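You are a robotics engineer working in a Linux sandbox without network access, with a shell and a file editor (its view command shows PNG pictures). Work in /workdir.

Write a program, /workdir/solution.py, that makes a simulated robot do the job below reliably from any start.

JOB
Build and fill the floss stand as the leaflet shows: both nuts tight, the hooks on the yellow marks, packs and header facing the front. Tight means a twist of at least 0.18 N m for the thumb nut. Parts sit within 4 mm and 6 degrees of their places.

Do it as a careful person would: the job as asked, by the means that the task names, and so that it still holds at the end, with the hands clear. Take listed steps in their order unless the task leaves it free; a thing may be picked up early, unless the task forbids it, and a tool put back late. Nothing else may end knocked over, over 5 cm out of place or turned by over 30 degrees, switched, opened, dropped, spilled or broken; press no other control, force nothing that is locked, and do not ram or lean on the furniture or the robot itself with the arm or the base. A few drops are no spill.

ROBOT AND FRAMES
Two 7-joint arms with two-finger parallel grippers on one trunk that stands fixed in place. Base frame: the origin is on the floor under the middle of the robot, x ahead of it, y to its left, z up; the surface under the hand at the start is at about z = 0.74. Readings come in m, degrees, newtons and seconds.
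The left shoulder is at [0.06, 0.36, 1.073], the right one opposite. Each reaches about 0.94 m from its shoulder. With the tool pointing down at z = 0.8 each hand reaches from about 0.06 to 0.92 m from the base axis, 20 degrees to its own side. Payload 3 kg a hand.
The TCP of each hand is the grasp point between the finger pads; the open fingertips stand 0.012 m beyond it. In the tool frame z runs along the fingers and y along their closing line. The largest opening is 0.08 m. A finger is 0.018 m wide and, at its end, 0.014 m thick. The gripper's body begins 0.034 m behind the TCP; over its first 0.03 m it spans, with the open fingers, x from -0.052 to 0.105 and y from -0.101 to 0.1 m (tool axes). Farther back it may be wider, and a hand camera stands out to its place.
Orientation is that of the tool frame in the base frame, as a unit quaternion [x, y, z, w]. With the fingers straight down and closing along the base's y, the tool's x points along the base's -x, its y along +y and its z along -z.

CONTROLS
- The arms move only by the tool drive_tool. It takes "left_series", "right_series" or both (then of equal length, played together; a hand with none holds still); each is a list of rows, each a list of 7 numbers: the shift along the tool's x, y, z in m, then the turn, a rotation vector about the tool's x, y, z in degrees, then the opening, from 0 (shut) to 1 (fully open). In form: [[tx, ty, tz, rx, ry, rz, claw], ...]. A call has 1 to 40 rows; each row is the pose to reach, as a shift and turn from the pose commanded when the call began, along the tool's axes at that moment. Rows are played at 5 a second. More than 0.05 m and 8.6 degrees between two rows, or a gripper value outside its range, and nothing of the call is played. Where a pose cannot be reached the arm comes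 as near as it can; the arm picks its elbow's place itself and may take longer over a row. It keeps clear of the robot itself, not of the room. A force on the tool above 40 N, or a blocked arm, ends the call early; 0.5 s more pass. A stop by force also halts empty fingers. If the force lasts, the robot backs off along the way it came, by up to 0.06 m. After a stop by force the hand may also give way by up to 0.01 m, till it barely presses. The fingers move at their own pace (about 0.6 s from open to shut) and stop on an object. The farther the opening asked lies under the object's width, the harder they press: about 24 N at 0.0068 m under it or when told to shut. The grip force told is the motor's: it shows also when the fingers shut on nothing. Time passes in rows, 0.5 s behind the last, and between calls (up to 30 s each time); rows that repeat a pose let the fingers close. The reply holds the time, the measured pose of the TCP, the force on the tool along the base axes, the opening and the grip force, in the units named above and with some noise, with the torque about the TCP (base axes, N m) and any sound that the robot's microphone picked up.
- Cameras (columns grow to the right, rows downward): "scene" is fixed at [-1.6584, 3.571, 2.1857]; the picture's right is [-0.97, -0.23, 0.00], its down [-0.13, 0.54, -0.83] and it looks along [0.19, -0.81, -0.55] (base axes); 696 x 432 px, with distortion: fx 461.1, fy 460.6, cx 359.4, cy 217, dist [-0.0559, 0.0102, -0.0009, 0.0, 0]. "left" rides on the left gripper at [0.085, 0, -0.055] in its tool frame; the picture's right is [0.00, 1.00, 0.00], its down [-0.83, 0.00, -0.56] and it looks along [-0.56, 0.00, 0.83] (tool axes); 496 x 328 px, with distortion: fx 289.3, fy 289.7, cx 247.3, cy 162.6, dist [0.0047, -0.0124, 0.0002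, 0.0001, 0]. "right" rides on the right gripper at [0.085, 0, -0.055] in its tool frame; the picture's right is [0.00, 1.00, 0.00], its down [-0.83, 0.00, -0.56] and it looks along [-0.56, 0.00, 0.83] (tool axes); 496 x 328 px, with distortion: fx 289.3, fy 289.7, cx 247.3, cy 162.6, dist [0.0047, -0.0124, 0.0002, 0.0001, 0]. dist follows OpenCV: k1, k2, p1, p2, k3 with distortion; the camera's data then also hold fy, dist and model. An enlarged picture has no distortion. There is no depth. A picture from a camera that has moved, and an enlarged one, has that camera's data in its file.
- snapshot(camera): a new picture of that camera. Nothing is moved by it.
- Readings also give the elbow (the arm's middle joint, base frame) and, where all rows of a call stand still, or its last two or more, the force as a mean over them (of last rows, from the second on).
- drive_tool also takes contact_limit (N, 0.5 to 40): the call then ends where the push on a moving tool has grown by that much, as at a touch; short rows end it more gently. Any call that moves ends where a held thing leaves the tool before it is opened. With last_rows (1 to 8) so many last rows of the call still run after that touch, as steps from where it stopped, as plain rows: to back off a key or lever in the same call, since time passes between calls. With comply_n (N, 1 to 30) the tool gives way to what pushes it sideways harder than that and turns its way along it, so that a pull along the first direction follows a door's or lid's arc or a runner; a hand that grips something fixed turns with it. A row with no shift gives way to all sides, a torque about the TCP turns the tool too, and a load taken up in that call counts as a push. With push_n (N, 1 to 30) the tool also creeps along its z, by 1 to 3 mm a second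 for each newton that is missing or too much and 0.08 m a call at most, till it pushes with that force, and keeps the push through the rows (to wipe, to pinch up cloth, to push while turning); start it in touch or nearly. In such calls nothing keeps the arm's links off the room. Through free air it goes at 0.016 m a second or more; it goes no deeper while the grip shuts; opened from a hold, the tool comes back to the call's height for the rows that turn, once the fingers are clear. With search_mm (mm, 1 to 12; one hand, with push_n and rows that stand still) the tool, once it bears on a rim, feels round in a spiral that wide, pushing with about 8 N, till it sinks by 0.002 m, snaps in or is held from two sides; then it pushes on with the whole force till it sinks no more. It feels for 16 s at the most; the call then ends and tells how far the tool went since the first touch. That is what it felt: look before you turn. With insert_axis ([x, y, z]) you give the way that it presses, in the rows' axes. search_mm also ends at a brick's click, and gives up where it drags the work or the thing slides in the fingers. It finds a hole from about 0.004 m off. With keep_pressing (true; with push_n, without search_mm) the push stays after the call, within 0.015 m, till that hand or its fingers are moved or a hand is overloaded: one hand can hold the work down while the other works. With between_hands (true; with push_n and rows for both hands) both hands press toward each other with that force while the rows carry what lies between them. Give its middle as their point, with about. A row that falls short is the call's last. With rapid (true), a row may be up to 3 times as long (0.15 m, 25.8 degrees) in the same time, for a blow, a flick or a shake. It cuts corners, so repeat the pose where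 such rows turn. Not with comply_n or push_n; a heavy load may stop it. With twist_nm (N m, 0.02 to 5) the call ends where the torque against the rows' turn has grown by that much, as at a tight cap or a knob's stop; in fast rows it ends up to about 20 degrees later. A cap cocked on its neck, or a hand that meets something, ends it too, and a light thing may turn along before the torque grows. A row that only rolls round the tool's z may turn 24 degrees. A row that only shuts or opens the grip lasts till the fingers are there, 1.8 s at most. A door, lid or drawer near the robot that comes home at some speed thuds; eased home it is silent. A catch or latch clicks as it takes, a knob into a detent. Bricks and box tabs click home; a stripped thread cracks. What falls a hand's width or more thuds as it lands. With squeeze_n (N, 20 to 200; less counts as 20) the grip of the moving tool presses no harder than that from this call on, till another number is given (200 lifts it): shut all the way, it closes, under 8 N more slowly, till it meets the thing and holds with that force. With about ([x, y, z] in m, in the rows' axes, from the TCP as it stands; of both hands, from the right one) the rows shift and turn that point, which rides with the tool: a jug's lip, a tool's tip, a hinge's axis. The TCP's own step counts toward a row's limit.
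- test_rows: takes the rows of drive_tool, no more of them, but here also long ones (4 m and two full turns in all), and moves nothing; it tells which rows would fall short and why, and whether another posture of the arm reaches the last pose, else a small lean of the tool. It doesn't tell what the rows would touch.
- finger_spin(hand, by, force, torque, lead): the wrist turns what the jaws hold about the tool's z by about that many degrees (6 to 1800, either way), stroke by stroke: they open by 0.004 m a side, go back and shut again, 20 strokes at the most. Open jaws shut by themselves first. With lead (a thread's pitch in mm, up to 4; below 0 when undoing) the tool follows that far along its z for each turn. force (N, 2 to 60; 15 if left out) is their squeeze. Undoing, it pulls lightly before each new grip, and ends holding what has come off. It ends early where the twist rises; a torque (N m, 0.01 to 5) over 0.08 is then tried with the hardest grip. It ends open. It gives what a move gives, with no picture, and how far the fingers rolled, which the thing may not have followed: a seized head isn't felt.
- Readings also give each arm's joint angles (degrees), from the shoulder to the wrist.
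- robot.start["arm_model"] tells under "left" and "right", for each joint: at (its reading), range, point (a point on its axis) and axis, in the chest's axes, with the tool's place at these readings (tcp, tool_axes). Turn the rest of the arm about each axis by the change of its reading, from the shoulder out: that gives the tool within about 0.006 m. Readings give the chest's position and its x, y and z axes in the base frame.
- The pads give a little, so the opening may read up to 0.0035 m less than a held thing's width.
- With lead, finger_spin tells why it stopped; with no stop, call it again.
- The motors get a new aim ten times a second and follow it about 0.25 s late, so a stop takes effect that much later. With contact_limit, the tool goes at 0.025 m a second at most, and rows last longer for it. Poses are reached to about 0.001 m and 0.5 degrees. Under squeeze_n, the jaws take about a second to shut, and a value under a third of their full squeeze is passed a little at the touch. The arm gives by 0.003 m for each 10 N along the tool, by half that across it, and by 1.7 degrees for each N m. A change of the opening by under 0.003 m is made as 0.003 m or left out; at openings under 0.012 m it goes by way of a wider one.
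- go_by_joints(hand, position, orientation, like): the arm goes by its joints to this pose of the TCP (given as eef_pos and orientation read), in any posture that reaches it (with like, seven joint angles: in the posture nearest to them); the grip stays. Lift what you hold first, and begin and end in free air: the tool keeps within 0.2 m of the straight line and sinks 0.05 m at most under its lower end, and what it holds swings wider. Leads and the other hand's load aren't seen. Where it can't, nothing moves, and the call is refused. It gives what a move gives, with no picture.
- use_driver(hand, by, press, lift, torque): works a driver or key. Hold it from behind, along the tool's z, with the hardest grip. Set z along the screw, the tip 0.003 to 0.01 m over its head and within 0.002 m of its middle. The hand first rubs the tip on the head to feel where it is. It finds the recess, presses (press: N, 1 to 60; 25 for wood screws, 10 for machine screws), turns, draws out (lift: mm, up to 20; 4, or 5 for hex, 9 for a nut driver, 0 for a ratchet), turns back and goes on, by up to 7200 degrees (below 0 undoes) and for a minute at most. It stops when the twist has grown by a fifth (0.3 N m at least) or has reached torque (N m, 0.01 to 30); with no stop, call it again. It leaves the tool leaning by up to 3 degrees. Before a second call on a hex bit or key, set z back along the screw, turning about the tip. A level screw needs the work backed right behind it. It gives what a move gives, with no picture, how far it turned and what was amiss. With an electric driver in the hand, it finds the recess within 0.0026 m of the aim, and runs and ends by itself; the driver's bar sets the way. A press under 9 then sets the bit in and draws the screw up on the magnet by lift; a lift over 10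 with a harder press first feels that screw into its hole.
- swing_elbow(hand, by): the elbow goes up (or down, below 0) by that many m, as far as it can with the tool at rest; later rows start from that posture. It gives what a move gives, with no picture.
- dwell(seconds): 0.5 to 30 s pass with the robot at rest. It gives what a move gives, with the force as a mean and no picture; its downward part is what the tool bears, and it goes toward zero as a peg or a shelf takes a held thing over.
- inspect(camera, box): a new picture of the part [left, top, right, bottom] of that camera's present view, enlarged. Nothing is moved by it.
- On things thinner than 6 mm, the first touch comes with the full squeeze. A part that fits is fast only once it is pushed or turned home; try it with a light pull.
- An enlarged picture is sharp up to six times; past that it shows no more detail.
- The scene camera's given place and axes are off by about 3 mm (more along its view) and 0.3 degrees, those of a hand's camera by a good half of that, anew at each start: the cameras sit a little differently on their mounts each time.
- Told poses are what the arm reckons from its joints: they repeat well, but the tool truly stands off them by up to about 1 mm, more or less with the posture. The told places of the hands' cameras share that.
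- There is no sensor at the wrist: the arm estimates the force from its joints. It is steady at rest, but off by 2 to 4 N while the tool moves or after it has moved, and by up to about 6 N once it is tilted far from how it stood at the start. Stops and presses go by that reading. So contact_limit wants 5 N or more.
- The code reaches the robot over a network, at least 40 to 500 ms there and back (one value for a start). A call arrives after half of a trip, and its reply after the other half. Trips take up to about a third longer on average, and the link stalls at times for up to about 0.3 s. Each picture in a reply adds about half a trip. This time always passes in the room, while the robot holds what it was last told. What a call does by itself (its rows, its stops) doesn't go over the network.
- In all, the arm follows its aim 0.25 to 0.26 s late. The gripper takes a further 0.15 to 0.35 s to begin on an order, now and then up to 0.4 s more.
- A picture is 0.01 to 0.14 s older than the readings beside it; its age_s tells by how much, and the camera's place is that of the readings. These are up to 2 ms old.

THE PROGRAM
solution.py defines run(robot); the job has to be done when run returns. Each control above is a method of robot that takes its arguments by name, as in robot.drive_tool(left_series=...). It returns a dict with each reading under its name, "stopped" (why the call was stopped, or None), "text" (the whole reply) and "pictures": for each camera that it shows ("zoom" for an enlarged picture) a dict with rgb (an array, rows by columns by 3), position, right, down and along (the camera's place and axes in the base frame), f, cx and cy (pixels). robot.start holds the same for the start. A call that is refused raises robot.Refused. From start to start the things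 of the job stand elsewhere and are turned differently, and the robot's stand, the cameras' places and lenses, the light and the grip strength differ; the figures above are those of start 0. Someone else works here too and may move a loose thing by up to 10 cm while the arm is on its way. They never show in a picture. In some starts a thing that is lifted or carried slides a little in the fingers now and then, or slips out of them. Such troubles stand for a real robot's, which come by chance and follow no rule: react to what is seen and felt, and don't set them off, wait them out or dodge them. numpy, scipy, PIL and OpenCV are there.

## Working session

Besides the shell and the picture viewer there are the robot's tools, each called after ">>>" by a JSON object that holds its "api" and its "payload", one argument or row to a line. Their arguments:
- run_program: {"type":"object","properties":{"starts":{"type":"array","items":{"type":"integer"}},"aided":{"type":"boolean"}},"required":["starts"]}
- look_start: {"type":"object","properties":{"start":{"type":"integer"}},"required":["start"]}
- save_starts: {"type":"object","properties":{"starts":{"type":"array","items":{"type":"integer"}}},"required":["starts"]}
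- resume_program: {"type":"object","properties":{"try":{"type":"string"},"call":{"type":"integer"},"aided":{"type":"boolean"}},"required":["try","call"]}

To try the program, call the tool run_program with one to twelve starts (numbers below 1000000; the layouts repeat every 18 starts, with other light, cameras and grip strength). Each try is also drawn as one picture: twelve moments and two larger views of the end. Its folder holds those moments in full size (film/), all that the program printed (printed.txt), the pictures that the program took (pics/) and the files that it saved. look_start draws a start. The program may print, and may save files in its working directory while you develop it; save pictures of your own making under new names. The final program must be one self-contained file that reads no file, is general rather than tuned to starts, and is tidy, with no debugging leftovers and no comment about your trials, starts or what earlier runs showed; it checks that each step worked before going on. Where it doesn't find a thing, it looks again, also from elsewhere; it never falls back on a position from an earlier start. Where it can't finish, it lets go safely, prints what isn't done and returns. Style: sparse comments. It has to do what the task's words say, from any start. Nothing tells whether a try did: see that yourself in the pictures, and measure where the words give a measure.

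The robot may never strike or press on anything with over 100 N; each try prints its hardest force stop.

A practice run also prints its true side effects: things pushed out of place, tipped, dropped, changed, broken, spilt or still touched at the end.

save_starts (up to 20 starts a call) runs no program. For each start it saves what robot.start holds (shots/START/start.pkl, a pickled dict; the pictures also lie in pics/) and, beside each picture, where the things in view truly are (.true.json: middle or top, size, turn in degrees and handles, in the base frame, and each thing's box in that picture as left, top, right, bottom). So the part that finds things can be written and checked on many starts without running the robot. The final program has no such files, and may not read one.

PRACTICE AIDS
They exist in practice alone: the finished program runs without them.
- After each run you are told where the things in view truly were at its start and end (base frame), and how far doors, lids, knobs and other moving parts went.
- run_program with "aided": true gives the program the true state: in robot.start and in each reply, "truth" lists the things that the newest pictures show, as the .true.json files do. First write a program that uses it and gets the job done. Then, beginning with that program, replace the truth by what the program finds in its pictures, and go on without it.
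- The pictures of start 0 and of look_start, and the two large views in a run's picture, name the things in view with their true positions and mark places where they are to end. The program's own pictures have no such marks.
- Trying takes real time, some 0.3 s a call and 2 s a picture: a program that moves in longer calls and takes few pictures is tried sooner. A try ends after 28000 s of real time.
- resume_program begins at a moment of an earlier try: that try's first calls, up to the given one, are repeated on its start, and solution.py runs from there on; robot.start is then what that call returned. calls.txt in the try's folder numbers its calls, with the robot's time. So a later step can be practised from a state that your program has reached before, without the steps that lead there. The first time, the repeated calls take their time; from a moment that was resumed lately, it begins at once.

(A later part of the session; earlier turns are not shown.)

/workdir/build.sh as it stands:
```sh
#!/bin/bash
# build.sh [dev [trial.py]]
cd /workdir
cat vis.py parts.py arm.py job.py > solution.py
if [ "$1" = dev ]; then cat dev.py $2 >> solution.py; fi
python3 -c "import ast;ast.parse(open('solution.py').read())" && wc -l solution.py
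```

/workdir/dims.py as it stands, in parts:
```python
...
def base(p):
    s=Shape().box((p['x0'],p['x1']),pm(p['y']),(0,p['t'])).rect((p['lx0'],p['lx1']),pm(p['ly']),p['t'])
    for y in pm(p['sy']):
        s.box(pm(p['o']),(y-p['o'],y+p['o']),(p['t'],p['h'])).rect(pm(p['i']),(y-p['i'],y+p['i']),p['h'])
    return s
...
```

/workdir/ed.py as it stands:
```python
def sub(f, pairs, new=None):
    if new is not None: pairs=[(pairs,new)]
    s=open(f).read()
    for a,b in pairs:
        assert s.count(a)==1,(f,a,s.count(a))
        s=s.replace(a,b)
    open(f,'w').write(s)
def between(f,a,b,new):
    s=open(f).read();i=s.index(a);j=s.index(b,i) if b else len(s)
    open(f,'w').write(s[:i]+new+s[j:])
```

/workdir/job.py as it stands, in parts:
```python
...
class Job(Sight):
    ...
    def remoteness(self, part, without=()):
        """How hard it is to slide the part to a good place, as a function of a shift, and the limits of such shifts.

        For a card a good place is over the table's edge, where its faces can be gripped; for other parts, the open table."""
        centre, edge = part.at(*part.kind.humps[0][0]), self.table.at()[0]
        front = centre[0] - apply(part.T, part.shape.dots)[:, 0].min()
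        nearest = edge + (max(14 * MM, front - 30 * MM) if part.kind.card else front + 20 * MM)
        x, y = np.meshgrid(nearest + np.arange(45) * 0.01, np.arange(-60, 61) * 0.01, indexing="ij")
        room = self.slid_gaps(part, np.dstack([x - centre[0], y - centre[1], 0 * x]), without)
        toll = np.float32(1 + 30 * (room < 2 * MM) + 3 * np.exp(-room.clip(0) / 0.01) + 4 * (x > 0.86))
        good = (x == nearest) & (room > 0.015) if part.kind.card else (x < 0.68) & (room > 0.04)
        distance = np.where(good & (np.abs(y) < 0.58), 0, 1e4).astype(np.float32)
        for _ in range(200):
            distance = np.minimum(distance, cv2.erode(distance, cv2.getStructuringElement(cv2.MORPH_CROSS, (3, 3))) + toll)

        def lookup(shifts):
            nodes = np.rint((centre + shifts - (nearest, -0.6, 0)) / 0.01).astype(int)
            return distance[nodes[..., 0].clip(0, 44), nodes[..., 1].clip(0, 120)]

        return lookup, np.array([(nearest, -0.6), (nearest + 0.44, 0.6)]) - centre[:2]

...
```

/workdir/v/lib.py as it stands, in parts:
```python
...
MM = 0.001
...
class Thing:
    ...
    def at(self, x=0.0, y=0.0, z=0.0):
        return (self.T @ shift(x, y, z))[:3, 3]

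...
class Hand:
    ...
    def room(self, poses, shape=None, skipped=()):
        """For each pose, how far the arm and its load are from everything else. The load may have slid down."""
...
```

```bash
cd /workdir && cat parts.py && cat dev.py && cat trial0.py && cat mockall.sh
```

```text
# The parts, in mm. In place on the stand, x runs to the back, y to the left and z up.

def base_shape():
    s = Shape().box((-105, 25), both(150), (0, 7.8)).rect((-99, -73.5), both(100.2), 7.8)
    for y in both(125):
        s.box(both(12), both(12, y), (7.8, 48)).rect(both(7.8), both(7.8, y), 48)
    s.paint("green", (-96, -76), np.linspace(-95, 95, 7), 8)
    return s.paint("pale", (-65, -30), np.linspace(-130, 130, 5), 8).paint("pale", -86, (-110, 110), 8)


def post_shape(foot=0):
    s = Shape().box(both(7.5), both(7.5), (foot, 140))
    return s.rod((0, 0, 140), (0, 0, 169.5), 2.93).solid(both(2), both(2), (140, 171))


def bar_shape():
    s = Shape().box(both(8), both(140), (0, 20))
    for y in both(125):
        s.rect(both(3.6), both(3.6, y), 20)
    for y in (-75, 0, 75):
        s.rect(both(8), y - 12, (0, 20)).rect(both(8), y + 12, (0, 20)).paint("yellow", (-4, 4), (y - 7, y + 7), 20)
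    for y in both(37.5):
        s.box((-4.8, -2.9), both(6, y), (20, 38), False).box((2.9, 4.8), both(6, y), (20, 38), False)
    return s.paint("green", (-4, 4), (-135, -112, -95, -55, -20, 20, 55, 95, 112, 135), 20)


def nut_shape():
    s = Shape().drum(13.8, (5, 16)).drum(7.5, (0, 5))
    s.loop([[3.4 * np.cos(a), 3.4 * np.sin(a), 16] for a in np.arange(8) * np.pi / 4])
    return s.paint("dark", (-7, 0, 7), (-7, 0, 7), 16).paint("dark", both(7), both(7), 4.9).paint("pale", (-28, 0, 28), (-24, 24), 10).paint("pale", (-28, 28), 0, 10)


def hook_shape():
    s = Shape().box((-10.5, -7.5), both(12), (2, 25), False).box((-10.5, 10.5), both(12), (0, 2), False)
    for sign in (-1, 1):
        s.solid(sorted((8.5 * sign, 10.5 * sign)), both(12), (-20, 0.5)).rect(10.5 * sign, both(12), (-20, 2))
        for y in both(12):
            s.line((8.5 * sign, y, 0), (8.5 * sign, y, -16))
    s.rod((-14, 0, WIRE_Z), WIRE_BEND, 2).rod(WIRE_BEND, WIRE_TIP, 2)
    return s.line(WIRE_TIP - [0.5, 1.5, 0], WIRE_TIP - [0.5, -1.5, 0])


def pack_shape(colour):
    s = Shape(printed=True).solid(both(0.4), both(28), (0, 112)).solid((-14.5, 0), both(22), (19, 70))
    for x in both(0.4):
        s.rect(x, both(28), (0, 112)).rect(x, both(8), (96, 104))
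    s.paint(colour, -0.5, (-22, -14, 14, 22), (96, 102, 108)).paint(colour, -14.6, (-12, 12), (32, 58))
    return s.paint("white", 0.5, both(24), (10, 50, 90, 106)).paint("white", 0.5, 0, (4, 91))


def header_shape():
    s = Shape(printed=True).box(both(1.25), both(90), (0, 80))
    s.paint("green", -1.3, np.linspace(-85, 85, 7), (36, 75)).paint("pale", -1.3, np.linspace(-85, 85, 7), 8)
    return s.paint("green", 1.3, np.linspace(-80, 80, 9), (8, 24, 56, 72))


def holder_shape(x, y, height):
    s = Shape().box(x, both(y), (0, height))
    s.paint("dark", x[0], np.linspace(5 - y, y - 5, 7), height / 2).paint("dark", x[0] + 5, (5 - y, y - 5), height)
    return s.paint("pale", x[0] - 10, np.linspace(-y, y, 5), 0).paint("pale", x[0] + 15, both(y + 14), 0)


def leaflet_shape():
    s = Shape().solid((0, 130), both(210), (0, 297)).rect(0, both(210), (0, 297)).rect(0, both(200), (6, 92))
    s.rect(0, (-178, -20), (9, 77)).rect(0, (-151, -47), (12, 25)).paint("green", 0, (-52, -80, -120, -146), 18)
    s.paint("dark", 0, (-33, -166), 65).paint("pale", 0, (-192, -8, 30, 180), (20, 60))
    return Shape(printed=True).add(s, shift(z=3) @ turn("y", 30))


def pad_shape(width):
    """The edges of the finger pads that the hand's own camera sees well."""
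    s = Shape()
    for sign in (-1, 1):
        y = sign * (width / 2 + np.array([0, 1, 7, 8, 8.37, 9.33]))
        s.line((8.97, y[5], -3.8), (8.97, y[5], 9)).line((-7.5, y[4], -5.48), (8, y[4], -5.48))
        s.line((-8.53, y[1], -5.48), (-8.53, y[2], -5.48)).line((8.97, y[1], -5.48), (8.97, y[2], -5.48))
        s.line((5.89, y[1], 12), (5.89, y[3], 12)).line((-8.53, y[0], -4.3), (-8.53, y[0], 0.5))
    return s


@lru_cache
def hand_shape(width, play=0):
    """The hand, its fingers filling all that they sweep as they open by play."""
    s = Shape().box(both(21), both(101), (-60, -34)).box(both(29), both(101), (-105, -60)).box((-52, -20), both(18), (-90, -50))
    s.box((68, 108), both(16), (-90, -48)).box((20, 80), both(8), (-105, -68)).box(both(55), both(55), (-270, -105))
    for sign in (-1, 1):
        y = sign * (width / 2 + np.array([0, 5, 14 + play / 2, 26 + play / 2]))
        s.box(both(9), sorted(y[[0, 2]]), (-8, 12)).box(both(12), sorted(y[[1, 3]]), (-34, -8))
    return s


Grasp = namedtuple("Grasp", "T thickness flaw lean", defaults=(0, np.eye(4)))


class Kind:
    """A sort of part: the best grasps, all places to pinch it, how it may lie and the turns that leave it the same.

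    Its flips leave its outline the same but not its print. Its perches are how it may fall back into its holder.
    To slide it, the fingertips are put on one of its humps (a point and a radius); the first is at its centre of mass."""

    def __init__(self, name, shape, usual, pinches, rests, humps, symmetry=1, lift=30, flips=(), perches=()):
        self.name, self.shape, self.pinches, self.rests, self.humps, self.lift = name, shape, pinches, rests, humps, lift
        self.card = shape.printed
        self.twins = [turn("z", 360 * k / symmetry) for k in range(symmetry)]
        self.flips, self.perches = flips, [np.eye(4), *perches]
        self.usual = [grasp._replace(T=twin @ grasp.T) for grasp in usual for twin in self.twins]

    @cached_property
    def lies(self):
        """Turns that it may have after a fall: its rests, also propped up at one end."""
        radius = self.shape.ball[1] / MM
        yaws = np.linspace(0, 360, int(np.clip(radius * 0.75, 12, 72)), endpoint=False)
        tilts = [np.eye(4), *(turn(axis, angle) for axis in "xy" for angle in both(15))]
        return [turn("z", yaw) @ tilt @ rest for rest in self.rests for yaw in yaws for tilt in tilts]

    @cached_property
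    def grasps(self):
        grasps = list(self.usual)
        for point, axis, thickness, flaw in self.pinches:
            frame = shift(*point) @ dict(x=turn("z", 90), y=np.eye(4), z=turn("x", 90))[axis]
            for back in (0, 4, 8, 12):
                poses = np.array([frame @ turn("YZ", [a, b]) @ shift(z=-back) for a in range(0, 360, 10) for b in (0, 180)])
                shut, wide = (clearance(hand_shape(thickness + more), poses, [(self.shape, np.eye(4))]) for more in (1, PLAY))
                grasps += [Grasp(twin @ T, thickness, 1 + flaw + back / 6)
                           for T in poses[(shut > 0.1 * MM) & (wide > 2.5 * MM)] for twin in self.twins]
        return grasps


TABLE_Z = 0.74
PLAY = 16  # how much wider than a part the fingers open
WIRE_Z, DROOP = -12.0, 2.2
WIRE_BEND, WIRE_TIP = np.array([-74.5, 0, WIRE_Z]), np.array([-86.7, 0, -7.5])
BASE, POST, BAR, NUT, HOOK, HEADER = base_shape(), post_shape(), bar_shape(), nut_shape(), hook_shape(), header_shape()
LEAFLET = leaflet_shape()
POST_BLOCK = holder_shape(both(30), 60, 36).paint("dark", (-20, 20), (-52, 0, 52), 36)
HOOK_HOLDER = holder_shape((-42, 18), 95, 12).box(both(7.5), both(90), (12, 40)).paint("dark", 0, (-84, -31, 31, 84), 38)
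PACK_HOLDER = holder_shape(both(30), 117.5, 20)
HEADER_HOLDER = holder_shape(both(25), 102.5, 20)
POST_SLOTS = [shift(0, y, 6) for y in (-33, 33)]
HOOK_SLOTS = [shift(0, y, 40.6) @ turn("y", -4) for y in (-62, 0, 62)]
PACK_SLOTS = [shift(-4.3, y, 4) @ turn("y", -1) for y in (-80, 0, 80)]
HEADER_SLOT = shift(0, 0, 4)
TABLE = Shape().solid((0, 750), both(695), (-740, -6)).line((0, -695, 0), (0, 695, 0))
TRUNK = Shape().box((-200, 180), both(520), (600, 735)).box((-60, 150), (270, 450), (735, 920)).box((-60, 150), (-450, -270), (735, 920))
FOREARM = Shape().box((-35, 260), both(110), (-58, 70)).box((-58, -35), both(100), both(35)).box((260, 440), both(70), (-60, 110))

POST_KIND = Kind("post", POST,
                 [Grasp(shift(z=127) @ aim(0, pitch), 15, flaw) for pitch, flaw in ((40, 0), (30, .3), (48, .5))],
                 [((0, 0, z), "y", 15, flaw) for z, flaw in ((125, 0), (100, 0), (60, 0), (25, 1))],
                 [turn("y", 90), np.eye(4)], [((0, 0, z), 7.5) for z in (72, 30, 120)], symmetry=4, lift=45)
BAR_KIND = Kind("bar", BAR,
                [Grasp(shift(z=18) @ aim(90, pitch), 16, flaw) for pitch, flaw in ((8, 0), (0, .3), (18, .5))],
                [((0, y, 10), axis, thickness, y / 60) for y in (0, 70) for axis, thickness in (("x", 16), ("z", 20))],
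                [np.eye(4), turn("y", 90)], [((0, y, 10), 10) for y in (0, -90, 90)], symmetry=2, lift=45)
NUT_KIND = Kind("nut", NUT,
                [Grasp(shift(z=17.5) @ aim(), 27)]
                + [Grasp(shift(z=17.5) @ turn("ZY", [swing, -tilt]) @ aim(yaw) @ shift(z=-tilt / 7), 27, tilt / 20)
                   for tilt in (12, 20, *range(26, 44, 2)) for swing in (0, 10, 20) for yaw in (0, 180)],
                [((0, 0, 10.5), "y", 27.3, 0)], [np.eye(4), turn("y", 90), turn("y", 180)], [((0, 0, 8), 8)], symmetry=12)
HOOK_KIND = Kind("hook", HOOK,
                 [Grasp(shift(-9, 0, 19) @ aim(yaw, pitch), 3, abs(pitch - 18) / 20) for pitch in (18, 22, 14, 6) for yaw in (-90, 90)],
                 [((-9, 0, 16), "x", 3, 0), ((0, 0, -6), "y", 24, 1),
                  *(((x, 0, WIRE_Z), axis, 4, 1) for x in (-32, -58) for axis in "yz")],
                 [turn("YX", [0, 90]), turn("YX", [0, -90]), turn("y", -5), turn("y", 90), turn("y", 203)], [((0, 0, -4), 12)], lift=35)
PACK_COLOURS = ("green", "blue", "pink")  # from left to right, as on the leaflet
PACK_KINDS = [Kind(f"{colour} pack", pack_shape(colour),
                   [Grasp(shift(0, -19 * side, 113) @ aim(90 * side, pitch), 1, abs(pitch - 15) / 20) for pitch in (15, 8, 25) for side in (1, -1)],
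                   [((0, y, z), "x", 1, 0.5) for y in both(21) for z in (104, 84, 8)],
                   [turn("y", 90), turn("y", -90)], [((-7, 0, 45), 7.5)], flips=[turn("z", 180)],
                   perches=[shift(0, tilt / 2, abs(tilt) / 2) @ turn("x", tilt) for tilt in (-30, -16, 16, 30)]) for colour in PACK_COLOURS]
HEADER_KIND = Kind("header", HEADER,
                   [Grasp(shift(0, y, 76) @ aim(yaw, pitch), 2.5, 0.4 * lean + abs(y) / 100 + abs(pitch - 15) / 30, turn("y", -lean))
                    for lean in (0, 2, 3, 4.5, 6, 7.5, 9, 11, 13, 16) for y in (0, -25, -50, 25) for pitch in (15, 8, 25) for yaw in (90, -90)],
                   [((0, y, z), "x", 2.5, 0) for y, z in ((0, 72), (0, 8), *product((-82, 82), (8, 40, 72)))],
                   [turn("y", 90), turn("y", -90)], [((0, y, z), 1.3) for y, z in ((0, 40), *product((-40, 40, -76, 76), (14, 40, 66)))],
                   flips=[shift(z=40) @ turn(axis, 180) @ shift(z=-40) for axis in "xyz"],
                   perches=[shift(0, y, 1440 / (182 - abs(y))) @ turn("x", np.sign(y) * 917 / (182 - abs(y))) for y in range(-72, 73, 16)])
PACK_HOLDER_KIND, HEADER_HOLDER_KIND = (
    Kind(name, shape, [Grasp(shift(0, y, 17) @ aim(90, pitch), width, (abs(y) + abs(pitch)) / 25) for y in (0, -20, 20, -40, 40) for pitch in (0, 15, -15)],
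         [], [np.eye(4)], [((0, 0, 10), 10)], symmetry=2, lift=15)
    for name, shape, width in (("pack holder", PACK_HOLDER, 60), ("header holder", HEADER_HOLDER, 50)))


# ---------------- development only ----------------
import pickle, time, sys, traceback
np.set_printoptions(precision=2, suppress=True, linewidth=220)
LOG = open("log.txt", "w")
def log(*a):
    print(*a, file=LOG, flush=True)
def six(T):
    d = untwist(T); return np.r_[d[:3] / MM, np.degrees(d[3:])]
def swivel(side, r):
    S = np.array([.06, .36 if side == "left" else -.36, 1.073]); T = pose(r[side + "_eef_pos"], Rotation.from_quat(r[side + "_orientation"]).as_matrix())
    d = T[:3, 3] - .207 * T[:3, 2] - S; d = unit(d - .088 * unit(d - d @ T[:3, 2] * T[:3, 2])); e = np.array(r[side + "_elbow"]) - S
    up = unit(np.array([0, 0, 1.]) - d[2] * d); return np.degrees(np.arctan2(e @ np.cross(up, d), e @ up))
FAULTS, DROPPED, JOB, RNG = {}, set(), [], np.random.default_rng(0)
class Spy:
    def __init__(s, robot):
        s.r = robot; s.start = robot.start; s.Refused = robot.Refused; s.n = 0; s.truth = {}
        global RNG
        RNG = np.random.default_rng(int(abs(robot.start["left_eef_pos"][0]) * 1e5))
        if "left" not in (s.start.get("pictures") or {}):
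            s.start = dict(robot.dwell(seconds=0.5))
            s.start["pictures"] = {h: robot.snapshot(camera=h)["pictures"][h] for h in ("left", "right")}
    def __getattr__(s, name):
        f = getattr(s.r, name)
        def call(**kw):
            r = None
            if name == "drive_tool" and JOB and len(kw) == 1:
                (key, rows), = kw.items(); hand = getattr(JOB[0], key[:-7]); part = hand.held
                if part and len(rows) > 5 and rows[0][6] == 0 and FAULTS.get(part.name.split()[-1], 0) > 0 and id(part) not in DROPPED:
                    FAULTS[part.name.split()[-1]] -= 1; DROPPED.add(id(part))
                    rows = rows[:RNG.integers(1, len(rows))]; wide = min((hand.thickness + 22) / 80, 1)
                    r = dict(f(**{key: rows + [rows[-1][:6] + [wide]] * 4 + [rows[-1]] * 5})); r["stopped"] = "the held thing left the tool (injected)"
            try: r = r or f(**kw); s.n += 1
            except s.Refused as e: log("REFUSED", name, str(e)[:200]); raise
            if r.get("truth"): s.truth = r["truth"]
            if name in ("inspect", "snapshot"):
                return r
            side = kw.get("hand") or ("left" if "left_series" in kw else "right")
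            opts = {k: v for k, v in kw.items() if not k.endswith("_series")}
            rows = kw.get(side + "_series", [])
            if name == "test_rows":
                log(s.n, name, r["text"]); return r
            o = " ".join(f"{k[:4]}={v}" for k, v in opts.items() if k not in ("hand", "position", "like", "orientation"))
            stop = (r["stopped"] or "").replace("the force on the tool changed by as much as was asked; the commanded pose now lies on the row's line, as far along as the tool got", "touch").replace("stopped in ", "")
            log(f"#{s.n} {name[:2]} {side[0]}{len(rows)} {o} {' '.join(f'{v*1000:.1f}' for v in r[side+'_eef_pos'])} F={' '.join(f'{v:.0f}' for v in r[side+'_ft_force'])} w={r[side+'_width']*1000:.1f} j={' '.join(f'{v:.0f}' for v in r[side+'_joint angles'])} sw={swivel(side, r):.0f}", "STOP " + stop if stop else "")
            extra = [l for l in r["text"].split("\n") if l and not l.startswith(("time_s", "left_", "right_", "chest", "truth", "hardest", "stop")) and "joints allow" not in l]
            if extra: log("   NOTE", " | ".join(extra)[:300])
            return r
        return call
def draw(view, items):
    im = cv2.resize(view.rgb[:, :, ::-1], None, fx=2, fy=2, interpolation=cv2.INTER_CUBIC).copy()
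    for shape, T, others, col in items:
        P, _, _ = view.outline(shape, T, others, gap=3.0)
        for u in view.project(P):
            cv2.circle(im, tuple(np.rint((u + 0.5) * 2 - 0.5).astype(int)), 1, col, -1)
    return im[::-1, ::-1]
_fit = fit
FITS = [0]; QUIET = []; RANKS = [0]
def fit(shape, T, views, sigma, frame=None, others=(), wide=True):
    R, q = _fit(shape, T, views, sigma, frame, others, wide)
    if QUIET: return R, q
    FITS[0] += 1
    name = next((k for k, v in globals().items() if v is shape), None) or next((k.name.replace(" ", "_") for k in PACK_KINDS if k.shape is shape), "?")
    f = T if frame is None else frame
    c = lambda v: " ".join(f"{x:.1f}" for x in v)
    log(f"   fit{FITS[0]} {name} q={q:.2f} d={c(((R @ inv(T) @ f)[:3,3]-f[:3,3])*1000)} r={c(six(R @ inv(T))[3:])} at={c(R[:3,3]*1000)}")
    for k, v in enumerate(views):
        cv2.imwrite(f"fit{FITS[0]:03d}_{k}.jpg", draw(v, [(shape, R, others, (0, 0, 255))]))
    pickle.dump((name, shape.__dict__, T, [(dict(rgb=v.rgb, f=v.f, cx=v.centre[0], cy=v.centre[1]), v.T, [(s.__dict__, B) for s, B in v.blockers]) for v in views], sigma, frame, [(s.__dict__, B) for s, B in others], R), open(f"fit{FITS[0]:03d}.pkl", "wb"))
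    return R, q
def wrap(cls, name):
    def deco(g):
        f = getattr(cls, name); setattr(cls, name, lambda *a, **k: g(f, *a, **k))
    return deco
@wrap(Job, "__init__")
def _(f, self, robot): JOB[:] = [self]; f(self, robot)
@wrap(Sight, "rank")
def _(f, self, part, poses, views, homes):
    QUIET.append(1); t = time.process_time(); r = f(self, part, poses, views, homes); QUIET.pop(); RANKS[0] += 1
    log(f"   rank{RANKS[0]} {part.name} {time.process_time() - t:.0f}s", *(f"[{s:.2f} at {' '.join(f'{v*1000:.0f}' for v in apply(T, part.shape.ball[0]))} up {' '.join(f'{v:.1f}' for v in T[2, :3])}]" for s, T in r[:3]))
    for k, v in enumerate(views): cv2.imwrite(f"rank{RANKS[0]:02d}_{k}.jpg", draw(v, [(part.shape, r[0][1], self.around(), (0, 0, 255))]))
    pickle.dump((part.name, poses, [(dict(rgb=v.rgb, f=v.f, cx=v.centre[0], cy=v.centre[1]), v.T, [(s.__dict__, B) for s, B in v.blockers]) for v in views], [(s.__dict__, B) for s, B in self.around()], r), open(f"rank{RANKS[0]:02d}.pkl", "wb"))
    return r
@wrap(Sight, "seek")
def _(f, self, part, seat):
    n, last = RANKS[0], part.middle(); key = dict(green="mint", blue="waxed", pink="berry").get(part.name.split()[0], part.name)
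    try: return f(self, part, seat)
    finally:
        m = part.middle(); ts = [t for t in self.left.robot.truth if key in t["name"] and "holder" not in t["name"] and "block" not in t["name"]]
        t = min(ts, key=lambda t: np.linalg.norm(t["centre"] - m), default=None); c = lambda v: " ".join(f"{x:.0f}" for x in v)
        log(f"SEEK {part.name} from {c(last * 1000)} ranks {n + 1}-{RANKS[0]}", f"at {c(m * 1000)} up {' '.join(f'{v:.1f}' for v in part.T[2, :3])}" if part in self.things else "NONE",
            t and f"err {c((m - t['centre']) * 1000)} tilt {t['tilt']}")
        pickle.dump([(t.name, t.T, t is part, t.root() is self.base) for t in self.things], open(f"seek{RANKS[0]:02d}.pkl", "wb"))
@wrap(Job, "plan")
def _(f, self, part, seat):
    t = time.process_time(); h, relay = r = f(self, part, seat)
    log(f"PLAN {part.name} none" if not h.hand else f"PLAN {part.name} {h.hand.side} cost {h.cost:.1f} at {h.grasp.T[:3, 3] * 1000} z {h.grasp.T[:3, 2]} t={h.grasp.thickness} relay {relay and (relay.grasp.T[:3, 3] * 1000, relay.grasp.T[:3, 2])} {time.process_time() - t:.0f}s")
    return r
@wrap(Hand, "drag")
def _(f, self, tool, shifts):
    log(f"DRAG {self.side} tilt {np.degrees(np.arccos(min(1, -tool[2, 2]))):.0f} by {shifts[-1][0] * 1000:.0f} {shifts[-1][1] * 1000:.0f}"); return f(self, tool, shifts)
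@wrap(Job, "install")
def _(f, self, part, seat, *a):
    log(f"INSTALL {part.name} from call {self.robot.n}"); return f(self, part, seat, *a)
@wrap(Sight, "confirm")
def _(f, self, part, seat, *a):
    r = f(self, part, seat, *a); log(f"CONFIRM {part.name} {r}"); return r
_print = print
def print(*a, **k):
    if "file" not in k: _print("SAY", *a, file=LOG, flush=True)
    _print(*a, **k)
_run = run
def run(robot):
    t0 = time.process_time()
    try:
        (globals().get("trial") or _run)(Spy(robot))
    except Exception:
        e = sys.exc_info(); m = f"CRASH {e[1]!r} " + " > ".join(f"{f.name}:{f.line[:60]}" for f in traceback.extract_tb(e[2])[1:][-5:]); log(m); print(m[:110])
    log("cpu", time.process_time() - t0)
ATTEMPTS = 16
class Gone(Exception): pass
@wrap(Sight, "seek")
def _(f, self, part, seat):
    try: return f(self, part, seat)
    except Trouble: raise Gone()
def trial(robot):
    job = Job(robot); job.survey(); steps = job.steps()
    for k, (part, seat) in enumerate(steps):
        if k in SKIP or seat.frame.root() is not job.base or k == 2 and any(p.root() is not job.base for p in job.posts): continue
        try: job.install(part, seat)
        except (Trouble, Gone) as e:
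            print("GIVEN UP"); job.finish()
            if any(h.held for h in job.hands): return
    job.finish()
print = lambda *a, **k: _print(*a, **k) if "file" in k else log("SAY", *a)
#!/bin/bash
cd /workdir; export OMP_NUM_THREADS=1 OPENBLAS_NUM_THREADS=1
python3 mock.py $@ 0 2 4 6 8 10 12 14 16 > v/m1.txt 2>&1 &
python3 mock.py $@ 1 3 5 7 9 11 13 15 17 > v/m2.txt 2>&1; wait
cat v/m1.txt v/m2.txt | cut -c1-${W:-600} | head -60
```

```bash
cd /workdir && cat > v/e1.py <<'EOF'
from ed import *
sub("job.py", """        toll = np.float32(1 + 30 * (room < 2 * MM) + 3 * np.exp(-room.clip(0) / 0.01) + 4 * (x > 0.86))
""", """        behind = (x > self.base.at()[0] - 0.05) & (np.abs(y - self.base.at()[1]) < 0.18)
        toll = np.float32(1 + 30 * (room < 2 * MM) + 3 * np.exp(-room.clip(0) / 0.01) + 4 * (x > 0.86) + 12 * behind)
""")
EOF
PYTHONPATH=. python3 v/e1.py && ./build.sh && grep -n "behind" job.py && time W=200 ./mockall.sh
```

```text
1727 solution.py
470:        behind = (x > self.base.at()[0] - 0.05) & (np.abs(y - self.base.at()[1]) < 0.18)
471:        toll = np.float32(1 + 30 * (room < 2 * MM) + 3 * np.exp(-room.clip(0) / 0.01) + 4 * (x > 0.86) + 12 * behind)
0 242 80 36s | po:l3 | po:l1 | ba:l2 | nu:l1 | nu:l1 lay nu:r1 | ho:r3 | ho:l3 | ho:l3 | pa:r1 | pa:r1 | pa:r1 | he:r2 OK
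2 240 80 36s | po:l4 | po:l0 | ba:r1 | nu:l3 | nu:l4 lay nu:r1 | ho:l3 | ho:l2 | ho:l2 | pa:l0 | pa:r1 | pa:r1 | he:r2 OK
4 239 80 41s | po:l3 | po:l1 | ba:l1 | nu:l1 | nu:l1 lay nu:r1 | ho:l3 | ho:l2 | ho:l3 | pa:r0 | pa:r1 | pa:r0 | he:r2 OK
6 238 80 38s | po:l3 | po:l1 | ba:l1 | nu:l1 | nu:l1 lay nu:r1 | ho:l3 | ho:l3 | ho:l3 | pa:r1 | pa:r1 | pa:r1 | he:r1 OK
8 242 80 37s | po:l4 | po:l1 | ba:l1 | nu:l1 | nu:l2 lay nu:r1 | ho:r4 | ho:l3 | ho:l3 | pa:r1 | pa:r1 | pa:r1 | he:r2 OK
10 239 80 40s | po:l3 | po:l1 | ba:l1 | nu:l1 | nu:l2 lay nu:r1 | ho:l3 | ho:l3 | ho:l3 | pa:r1 | pa:r0 | pa:r0 | he:r7/11 OK
12 238 80 37s | po:l3 | po:l1 | ba:l1 | nu:l1 | nu:l2 lay nu:r1 | ho:l3 | ho:l3 | ho:l3 | pa:r1 | pa:r1 | pa:r1 | he:r1 OK
14 245 80 35s | po:l3 | po:l1 | ba:r1 | nu:l1 | nu:l1 lay nu:r1 | ho:r5 | ho:l3 | ho:l3 | pa:r1 | pa:r1 | pa:r1 | he:r3 OK
16 237 80 38s | po:l3 | po:l1 | ba:l1 | nu:l0 | nu:l2 lay nu:r1 | ho:l3 | ho:l2 | ho:l2 | pa:r1 | pa:r1 | pa:r1 | he:r3 OK
1 241 80 39s | po:l3 | po:l0 | ba:l1 | nu:l1 | nu:l8 lay nu:r1 | ho:l3 | ho:l3 | ho:l3 | pa:r0 | pa:r0 | pa:r0 | he:r5/6 OK
3 240 80 38s | po:l3 | po:l1 | ba:r2 | nu:l3 | nu:l3 lay nu:r1 | ho:l3 | ho:l2 | ho:l3 | pa:r1 | pa:r1 | pa:r1 | he:r1 OK
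5 240 80 42s | po:l3 | po:l1 | ba:r1 | nu:l1 | nu:l1 lay nu:r1 | ho:l2 | ho:l2 | ho:l2 | pa:r1 | pa:r1 | pa:r1 | he:r6/7 OK
7 241 80 38s | po:l4 | po:l0 | ba:l1 | nu:l1 | nu:l2 lay nu:r1 | ho:r3 | ho:l3 | ho:l3 | pa:r1 | pa:r1 | pa:r1 | he:r1 OK
9 243 80 39s | po:l3 | po:l1 | ba:l1 | nu:l1 | nu:l2 lay nu:r1 | ho:r4 | ho:l3 | ho:l3 | pa:r0 | pa:r0 | pa:r0 | he:r4/3 OK
11 251 82 41s | po:l3 | po:l1 | ba:r1 | nu:l2 lay nu:l1 | nu:l3 lay nu:r1 | ho:l3 | ho:l3 | ho:l3 | pa:l0 | pa:r1 | pa:r1 | he:r1 OK
13 241 80 37s | po:l3 | po:l1 | ba:l1 | nu:l1 | nu:l2 lay nu:r1 | ho:l3 | ho:l3 | ho:l3 | pa:l0 | pa:r1 | pa:r1 | he:r1 OK
15 239 80 36s | po:l3 | po:l1 | ba:l1 | nu:l1 | nu:l1 lay nu:r1 | ho:l3 | ho:l3 | ho:l3 | pa:r1 | pa:r1 | pa:r1 | he:r1 OK
17 238 80 35s | po:l4 | po:l0 | ba:l1 | nu:l1 | nu:l2 lay nu:r1 | ho:l3 | ho:l3 | ho:l3 | pa:r1 | pa:r1 | pa:r1 | he:r1 OK
real	5m45.410s
user	11m17.588s
sys	0m2.403s
```

```bash
cd /workdir && cat vis.py
```

```text
from collections import namedtuple
from contextlib import suppress
from functools import cached_property, lru_cache
from itertools import combinations, compress, permutations, product

import cv2
import numpy as np
from numpy.linalg import inv
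from scipy.spatial.transform import Rotation, Slerp

MM = 0.001
BINS = 12
COLOURS = ("dark", "pale", "white", "green", "yellow", "pink", "blue")


def unit(v):
    v = np.asarray(v, float)
    return v / np.maximum(np.linalg.norm(v, axis=-1, keepdims=True), 1e-12)


def pose(p=(0, 0, 0), R=None):
    T = np.eye(4)
    T[:3, 3] = p
    if R is not None:
        T[:3, :3] = R
    return T


def turn(axis, degrees):
    return pose(R=Rotation.from_euler(axis, degrees, degrees=True).as_matrix())


def shift(x=0.0, y=0.0, z=0.0):
    return pose(np.array([x, y, z]) * MM)


def twist(d):
    return pose(d[:3], Rotation.from_rotvec(d[3:]).as_matrix())


def untwist(T):
    return np.r_[T[:3, 3], Rotation.from_matrix(T[:3, :3]).as_rotvec()]


def apply(T, P):
    return np.asarray(P) @ T[:3, :3].T + T[:3, 3]


def aim(yaw=0.0, pitch=0.0):
    """The tool's turn: fingers down, tipped toward the heading yaw by pitch."""
    return turn("ZY", [yaw, 180 - pitch])


def heading(T):
    return np.degrees(np.arctan2(T[1, 0], T[0, 0]))


def raised(T, mm):
    return shift(z=mm) @ T


def both(half, middle=0.0):
    return (middle - half, middle + half)


def apart(A, B):
    """The distance (mm) and the angle (degrees) between two poses."""
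    d = untwist(inv(A) @ B)
    return np.array([np.linalg.norm(d[:3]) / MM, np.degrees(np.linalg.norm(d[3:]))])


def cross(a, b):
    return np.array([a[1] * b[2] - a[2] * b[1], a[2] * b[0] - a[0] * b[2], a[0] * b[1] - a[1] * b[0]])


def angle(a, b, axis):
    return np.degrees(np.arctan2(cross(a, b) @ axis, a @ b))


def wrapped(degrees, middle=0.0):
    return (degrees - middle + 180) % 360 + middle - 180


class Shape:
    """Edges, solids and coloured spots of a rigid part, given in mm."""

    def __init__(self, printed=False):
        self.edges, self.solids, self.corners, self.spots, self.printed = [], [], [], [], printed

    def line(self, a, b, radius=0.0):
        self.edges.append(np.r_[a, b, radius] * MM)
        return self

    def loop(self, points):
        for a, b in zip(points, np.roll(points, 1, axis=0)):
            self.line(a, b)
        return self

    def rect(self, x, y, z):
        spans = [np.broadcast_to(s, 2) for s in (x, y, z)]
        first = next(i for i in range(3) if spans[i][0] != spans[i][1])
        return self.loop([[spans[i][a if i == first else b] for i in range(3)]
                          for a, b in ((0, 0), (1, 0), (1, 1), (0, 1))])

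    def rod(self, a, b, radius):
        return self.line(a, b, radius).line(a, b, -radius)

    def solid(self, x, y, z):
        limits = np.r_[x[1], y[1], z[1], -x[0], -y[0], -z[0]] * MM
        self.solids.append(np.c_[np.vstack([np.eye(3), -np.eye(3)]), limits])
        self.corners += [np.array(p) * MM for p in product(x, y, z)]
        return self

    def box(self, x, y, z, foot=True):
        self.solid(x, y, z).rect(x, y, z[1])
        if foot:
            self.rect(x, y, z[0])
        for a in x:
            for b in y:
                self.line((a, b, z[0]), (a, b, z[1]))
        return self

    def drum(self, radius, z, sides=24):
        ring = np.array([[np.cos(a), np.sin(a), 0] for a in np.arange(sides) * 2 * np.pi / sides])
        walls = np.c_[unit(ring + np.roll(ring, 1, axis=0)), np.full(sides, radius * np.cos(np.pi / sides) * MM)]
        self.solids.append(np.vstack([walls, [0, 0, 1, z[1] * MM], [0, 0, -1, -z[0] * MM]]))
        for height in z:
            self.loop(ring * radius + [0, 0, height])
        return self.rod((0, 0, z[0]), (0, 0, z[1]), radius)

    def paint(self, colour, xs, ys, zs):
        self.spots += [(colour, np.array([x, y, z]) * MM)
                       for x in np.ravel(xs) for y in np.ravel(ys) for z in np.ravel(zs)]
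        return self

    def add(self, other, T=np.eye(4)):
        self.edges += [np.r_[apply(T, e[:3]), apply(T, e[3:6]), e[6]] for e in other.edges]
        for s in other.solids:
            normals = s[:, :3] @ T[:3, :3].T
            self.solids.append(np.c_[normals, s[:, 3] + normals @ T[:3, 3]])
        self.corners += [apply(T, p) for p in other.corners]
        self.spots += [(colour, apply(T, p)) for colour, p in other.spots]
        return self

    @cached_property
    def dots(self):
        lines = [np.linspace(e[:3], e[3:6], int(np.linalg.norm(e[:3] - e[3:6]) / 0.012) + 2) for e in self.edges]
        return np.unique(np.vstack(lines + self.corners).round(5), axis=0)

    @cached_property
    def ball(self):
        middle = (self.dots.min(0) + self.dots.max(0)) / 2
        return middle, np.linalg.norm(self.dots - middle, axis=1).max()

    def laid(self, R, point):
        """The pose, turned like R, with the middle above the point and the lowest edge at its height."""
        R = pose(R=R[:3, :3])
        return pose(point - np.r_[apply(R, self.ball[0])[:2], apply(R, self.dots)[:, 2].min()]) @ R

    def distance(self, Ts, P):
        """For each of the poses, about how far the nearest of the points lies from the solids."""
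        P = P @ Ts[:, :3, :3].transpose(0, 2, 1) + Ts[:, None, :3, 3]
        P = P.astype(np.float32).transpose(0, 2, 1)
        return np.min([(s[:, :3] @ P - s[:, 3:]).max(1).min(1) for s in map(np.float32, self.solids)], axis=0)

    def hides(self, T, P, eye):
        P, eye = apply(inv(T), P), apply(inv(T), eye)
        hidden = np.zeros(len(P), bool)
        for s in self.solids:
            outside = (eye @ s[:, :3].T >= s[:, 3]).any(-1)
            room = s[:, 3] - 0.12 * MM - P @ s[:, :3].T
            rate = (eye - P) @ s[:, :3].T
            t = room / np.where(np.abs(rate) < 1e-12, 1e-12, rate)
            enter = np.where(rate < -1e-12, t, 0).max(1).clip(0)
            hidden |= outside & (enter < np.where(rate >= -1e-12, t, 1).min(1).clip(None, 1))
        return hidden


def clearance(shape, Ts, obstacles, most=0.05):
    """For each of its poses, about how far the shape is from the obstacles, up to most."""
    Ts = np.asarray(Ts)
    gaps = np.full(len(Ts), most)
    middle, radius = shape.ball
    for other, T in obstacles:
        between = inv(T) @ Ts
        near = other.distance(between, middle[None]) < radius + most
        if near.any():
            found = np.minimum(other.distance(between[near], shape.dots), shape.distance(inv(between[near]), other.dots))
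            gaps[near] = np.minimum(gaps[near], found)
    return gaps


def fall(shape, T, obstacles, floor):
    """How far (up to 20 mm) the shape's middle could sink from this pose, if it may tip as well."""
    middle, radius = apply(T, shape.ball[0]), shape.ball[1]
    tips = [np.zeros(3), *(1.5 * np.array([np.cos(a), np.sin(a), 0]) / radius for a in np.arange(8) * np.pi / 4)]
    poses = np.array([pose(middle - (0, 0, depth)) @ twist(np.r_[0, 0, 0, tip * min(depth, radius / 3)]) @ pose(-middle) @ T
                      for tip in tips for depth in np.arange(11) * 2 * MM])
    gaps = np.c_[clearance(shape, poses, obstacles), (poses[:, 2, :3] @ shape.dots.T).min(1) + poses[:, 2, 3] - floor]
    free = (gaps > gaps[0].clip(None, 0) - 0.5 * MM).all(1).reshape(len(tips), -1)
    return 2 * MM * (free.cumprod(1).sum(1).max() - 1)


class View:
    """A picture with its camera's pose (axes: right, down, along)."""

    def __init__(self, picture, T, blockers=()):
        self.T = T
        self.f, self.centre = picture["f"], np.array([picture["cx"], picture["cy"]])
        self.rgb = picture["rgb"]
        self.size = np.array(self.rgb.shape[1::-1])
        self.image = cv2.GaussianBlur(self.rgb.astype(np.float32), (0, 0), 0.8)
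        self.blockers = list(blockers)
        self.maps = {}

    def project(self, P):
        q = (P - self.T[:3, 3]) @ self.T[:3, :3]
        return q[..., :2] / np.maximum(q[..., 2:], 1e-3) * self.f + self.centre

    def sees(self, P, things, margin=3):
        uv = self.project(P)
        seen = ((uv > margin) & (uv < self.size - 1 - margin)).all(-1)
        for shape, T in [*things, *self.blockers]:
            seen[seen] = ~shape.hides(T, P[seen], self.T[:3, 3])
        return seen

    def outline(self, shape, T, others=(), gap=5.0, margin=3):
        """Visible points on the edges, their normals in the picture and their edges' numbers."""
        E = np.array(shape.edges)
        A, B = apply(T, E[:, :3]), apply(T, E[:, 3:6])
        length = np.linalg.norm(self.project(A) - self.project(B), axis=1)
        counts = np.clip(np.round(length / gap), length > 1.5, 150).astype(int)
        edge = np.repeat(np.arange(len(E)), counts)
        t = (np.arange(len(edge)) - np.repeat(np.cumsum(counts) - counts, counts) + 0.5) / counts[edge]
        along = unit(B - A)[edge]
        P = A[edge] + t[:, None] * (B - A)[edge]
        P += E[edge, 6:] * unit(np.cross(along, P - self.T[:3, 3]))
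        seen = self.sees(P, [(shape, T), *others], margin)
        P, along, edge = P[seen], along[seen], edge[seen]
        d = unit(self.project(P + along * 1e-4) - self.project(P))
        return P, np.c_[-d[:, 1], d[:, 0]], edge

    def edge_maps(self, slack):
        """For each direction, how surely an edge lies within slack pixels."""
        if 0 not in self.maps:
            image = cv2.GaussianBlur(self.image, (0, 0), 0.8)
            level = image.mean(2, keepdims=True) + 40
            gx, gy = (cv2.Sobel(image, cv2.CV_32F, *d) / 8 / level for d in ((1, 0), (0, 1)))
            xx, xy, yy = (cv2.GaussianBlur(m.mean(2), (0, 0), 0.7) for m in (gx * gx, gx * gy, gy * gy))
            strength = np.sqrt(np.hypot(xx - yy, 2 * xy))
            floor = 3 * np.median(strength) + 0.003
            angle = 0.5 * np.arctan2(2 * xy, xx - yy)
            sure = strength ** 2 / (strength ** 2 + floor ** 2) * (0.6 + 0.4 * strength / (strength + 4 * floor))
            self.maps[0] = np.array([sure * np.cos(angle - k * np.pi / BINS) ** 12 for k in range(BINS)], np.float32)
        slack = int(round(slack))
        if slack not in self.maps:
            disc = cv2.getStructuringElement(cv2.MORPH_ELLIPSE, (2 * slack + 1,) * 2)
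            self.maps[slack] = np.array([cv2.GaussianBlur(cv2.dilate(cv2.blur(m, (3, 3)), disc), (0, 0), 0.5 * slack)
                                         for m in self.maps[0]])
        return self.maps[slack]

    def ignore(self, things):
        """Wipes the edges and the print of the things off the edge maps, and edges in a tangle."""
        known = np.zeros((BINS, *self.rgb.shape[:2]), np.uint8)
        pixels = np.indices(self.rgb.shape[:2])[::-1, ::3, ::3].reshape(2, -1).T
        far = apply(self.T, 2 * np.c_[(pixels - self.centre) / self.f, np.ones(len(pixels))])
        for shape, T in things:
            if shape.printed:
                u, v = pixels[shape.hides(T, far, self.T[:3, 3])].T
                known[:, v, u] = 1
            P, normal, _ = self.outline(shape, T, things, gap=2.0)
            u, v = np.rint(self.project(P)).astype(int).T
            for k in (-1, 0, 1):
                known[(direction_bins(normal) + k) % BINS, v, u] = 1
        known = np.array([cv2.dilate(m, np.ones((7, 7), np.uint8)) for m in known])
        tangle = cv2.blur(self.edge_maps(2).min(0), (21, 21))
        self.maps = {0: self.maps[0] * (1 - 0.8 * known) / (1 + 8 * tangle)}

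    def colour_maps(self):
        """How well each pixel fits each of COLOURS, after balancing on the grey table."""
        if "colour" not in self.maps:
            pixels = self.image[::4, ::4].reshape(-1, 3)
            grey = np.ptp(pixels, axis=1) < 0.35 * pixels.max(1)
            r, g, b = np.moveaxis(self.image / np.median(pixels[grey], axis=0) + 0.03, 2, 0)
            top = np.maximum(np.maximum(r, g), b)
            tint = 1 - np.minimum(np.minimum(r, g), b) / top
            margins = dict(dark=np.minimum(0.62 - top, 0.4 - tint), pale=np.minimum(top - 0.66, 0.3 - tint),
                           white=np.minimum(top - 1.13, 0.3 - tint),
                           green=1 - np.maximum(r, b) / g - 0.14, yellow=np.minimum(1 - b / g - 0.3, r / g - 0.9),
                           pink=np.minimum(1 - g / r - 0.2, b / g - 0.9), blue=1 - r / b - 0.3)
            self.maps["colour"] = np.array([np.clip(0.5 + margins[c] / 0.16, 0, 1) for c in COLOURS], np.float32)
        return self.maps["colour"]

    def lookup(self, maps, layers, P):
        uv = np.rint(self.project(P)).astype(int)
        inside = ((uv >= 0) & (uv < self.size)).all(-1)
        uv[~inside] = 0
        return maps[layers, uv[..., 1], uv[..., 0]] * inside

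    def tint(self, shape, T, others=()):
        """How well the coloured spots of a shape agree with the picture."""
        layers = np.array([COLOURS.index(colour) for colour, _ in shape.spots], int)
        P = apply(T, np.reshape([p for _, p in shape.spots], (-1, 3)))
        seen = self.sees(P, [(shape, T), *others])
        hits = self.lookup(self.colour_maps(), layers, P)
        return min((hits[seen & (layers == k)].mean() for k in set(layers[seen])), default=0.6)

    def match(self, P, normal, edge, reach):
        """Offsets (pixels) from the points to the picture's edges along their normals, and their weights."""
        steps = np.arange(-reach - 2, reach + 2.01, 0.5)
        line = self.project(P)[:, None] + steps[:, None] * normal[:, None]
        side = np.c_[normal[:, 1], -normal[:, 0]][:, None]
        profile = sum(cv2.remap(self.image, (line + k * side).astype(np.float32), None, cv2.INTER_LINEAR,
                                borderMode=cv2.BORDER_REPLICATE) for k in (-1.5, 0, 1.5)) / 3
        slope = profile[:, 2:] - profile[:, :-2]
        index = np.arange(len(P))
        near = [np.clip(index + k, 0, len(P) - 1) for k in (-1, 1)]
        slope = (slope + sum(slope[np.where(edge[n] == edge, n, index)] for n in near)) / 3
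        g = np.sqrt((slope ** 2).mean(2))
        steps = steps[2:-2]
        left, mid, right = g[:, :-2], g[:, 1:-1], g[:, 2:]
        floor = 0.008 * (profile.mean((1, 2))[:, None] + 40)
        merit = (mid >= left) * (mid > right) * np.sqrt(np.maximum(mid / floor - 0.5, 0)) * np.exp(-(steps / reach) ** 2)
        k = merit.argmax(1)
        a, b, c = left[index, k], mid[index, k], right[index, k]
        offset = steps[k] + 0.25 * (a - c) / np.minimum(a - 2 * b + c, -1e-6)
        weight = (merit[index, k] > 0) * b ** 2 / (b ** 2 + (1.5 * floor[:, 0]) ** 2)
        return np.clip(offset, -reach - 2, reach + 2), weight


def direction_bins(normal):
    return np.rint(np.arctan2(normal[:, 1], normal[:, 0]) / np.pi * BINS).astype(int) % BINS


def thinned(count, most):
    return np.unique(np.linspace(0, count - 1, min(count, most)).astype(int))


def jacobian(view, P, normal, frame):
    """Pixels that each point moves along its normal for a small twist of the frame."""
    axes = frame[:3, :3].T
    moves = np.concatenate([np.broadcast_to(axes[:, None], (3, *P.shape)),
                            np.cross(axes[:, None], P - frame[:3, 3])])
    return ((view.project(P + 1e-5 * moves) - view.project(P)) * normal).sum(2).T / 1e-5


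def explore(shape, T, views, sigma, frame, others):
    """The twist of the frame that best lays the outline on the pictures' edges, by random search."""
    sets = []
    for view in views:
        P, normal, _ = view.outline(shape, T, others)
        if len(P) >= 5:
            keep = thinned(len(P), 160)
            P, normal = P[keep], normal[keep]
            spread = np.linalg.norm(jacobian(view, P, normal, frame) * sigma, axis=1).mean()
            sets.append((view, apply(inv(frame), P), direction_bins(normal), spread))
    if not sets:
        return np.zeros(6)
    random = np.random.default_rng(0)
    best, scale = np.zeros((1, 6)), 1.3
    while True:
        tries = np.vstack([best, best[random.integers(len(best), size=1500)] + random.normal(size=(1500, 6)) * scale])
        d = tries * sigma
        R = frame[:3, :3] @ Rotation.from_rotvec(d[:, 3:]).as_matrix()
        origin = apply(frame, d[:, :3])
        score = -0.004 * (tries ** 2).sum(1)
        for view, local, bins, spread in sets:
            P = local @ R.transpose(0, 2, 1) + origin[:, None]
            maps = view.edge_maps(np.clip(0.2 * spread * scale, 1, 8))
            score += view.lookup(maps, bins, P).sum(1) / sum(len(s[1]) for s in sets)
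        best = tries[np.argsort(-score)[:40]]
        if scale * max(s[3] for s in sets) < 2:
            return best[0] * sigma
        scale *= 0.5


def fit(shape, T, views, sigma, frame=None, others=(), wide=True):
    """Pose near T that the pictures show, and about the share of its edges that all of them show.

    sigma is the doubt in T: mm along and degrees about the axes of frame (the part's own if None)."""
    frame = T if frame is None else frame
    sigma = np.maximum(sigma, 1e-4) * np.r_[[MM] * 3, [np.pi / 180] * 3]
    d = explore(shape, T, views, sigma, frame, others) if wide else np.zeros(6)
    rest = inv(frame) @ T
    shares = []
    for reach in (4, 3, 2, 2):
        here = frame @ twist(d)
        rows, shares = [], []
        for view in views:
            P, normal, edge = view.outline(shape, here @ rest, others, gap=3.0)
            if len(P) >= 8:
                offset, weight = view.match(P, normal, edge, reach)
                J = jacobian(view, P, normal, pose(here[:3, 3], frame[:3, :3]))
                rows.append(np.c_[J, offset, weight])
                shares.append((np.abs(offset) < 1.3) * np.minimum(1.25 * weight, 1))
        if not rows:
            return T, 0.0
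        rows = np.vstack(rows)
        J, offset, weight = rows[:, :6], rows[:, 6], rows[:, 7]
        step = np.zeros(6)
        for _ in range(6):
            w = weight / (1 + ((J @ step - offset) / (0.35 * reach)) ** 2) ** 2 / 1.5 ** 2
            step = np.linalg.solve(J.T @ (J * w[:, None]) + np.diag(sigma ** -2), J.T @ (w * offset) - d / sigma ** 2)
        d = d + step
    return frame @ twist(d) @ rest, np.sqrt(np.concatenate(shares).mean() * min(map(np.mean, shares)))


def search(shape, view, height, xs, ys, yaws, count=1):
    """Best upright poses of a shape within ranges of x and y, with their scores."""
    grid = np.array(np.meshgrid(np.arange(*xs, 4 * MM), np.arange(*ys, 4 * MM), [0.0])).reshape(3, -1).T
    middle = grid.mean(0)
    layers = np.array([COLOURS.index(colour) for colour, _ in shape.spots])
    spots = np.array([p for _, p in shape.spots])
    colours, edges = view.colour_maps(), view.edge_maps(2)
    found = []
    for yaw in yaws:
        T = pose(middle + [0, 0, height]) @ turn("z", yaw)
        hits = view.lookup(colours, layers, apply(T, spots) + (grid - middle)[:, None])
        tint = np.exp(np.mean([np.log(hits[:, layers == k].mean(1) + 0.02) for k in set(layers)], axis=0))
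        for k in np.argsort(-tint)[:count * 40]:
            found.append((tint[k], pose(grid[k] - middle) @ T))
    scored = []
    for tint, T in sorted(found, key=lambda f: -f[0])[:300]:
        P, normal, _ = view.outline(shape, T, gap=4.0)
        if len(P) > 5:
            scored.append((tint * view.lookup(edges, direction_bins(normal), P).mean() ** 0.5, T))
    best = []
    for score, T in sorted(scored, key=lambda s: -s[0]):
        if len(best) < count and all(np.linalg.norm(T[:3, 3] - B[:3, 3]) > 25 * MM for _, B in best):
            best.append((score, T))
    return best


def hunt(shape, poses, views, offsets, count):
    """Of the poses, each shifted by each of the offsets, those whose outline fits the pictures' edges best."""
    found = []
    for T in poses:
        score = np.ones(len(offsets))
        for view in views:
            P, normal, _ = view.outline(shape, T)
            keep = thinned(len(P), 50)
            hopeful = score >= np.quantile(score, 0.8)
            hits = view.lookup(view.edge_maps(3), direction_bins(normal[keep]), P[keep] + offsets[hopeful, None])
            score[hopeful] *= hits.sum(1) / (len(keep) + 2)
            score[~hopeful] = 0
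        for _ in range(3):
            k = score.argmax()
            best = pose(offsets[k]) @ T
            found.append((score[k] * (0.3 + views[0].tint(shape, best)), best))
            score[np.linalg.norm(offsets - offsets[k], axis=1) < 30 * MM] = 0
    best = []
    for _, T in sorted(found, key=lambda f: -f[0]):
        if len(best) < count and all((apart(T, B) > (20, 14)).any() for B in best):
            best.append(T)
    return best


def likeness(shape, T, views, others):
    """From 0 to 1, how well the shape at T explains new edges and colours in the pictures."""
    scores = []
    for view in views:
        P, normal, _ = view.outline(shape, T, others, gap=3.0)
        fresh = view.lookup(view.edge_maps(1), direction_bins(normal), P).sum() / (len(view.outline(shape, T, gap=3.0)[0]) + len(P) + 4) * 2
        scores.append(fresh * (0.4 + 0.6 * view.tint(shape, T, others)))
    return np.mean(scores)
```

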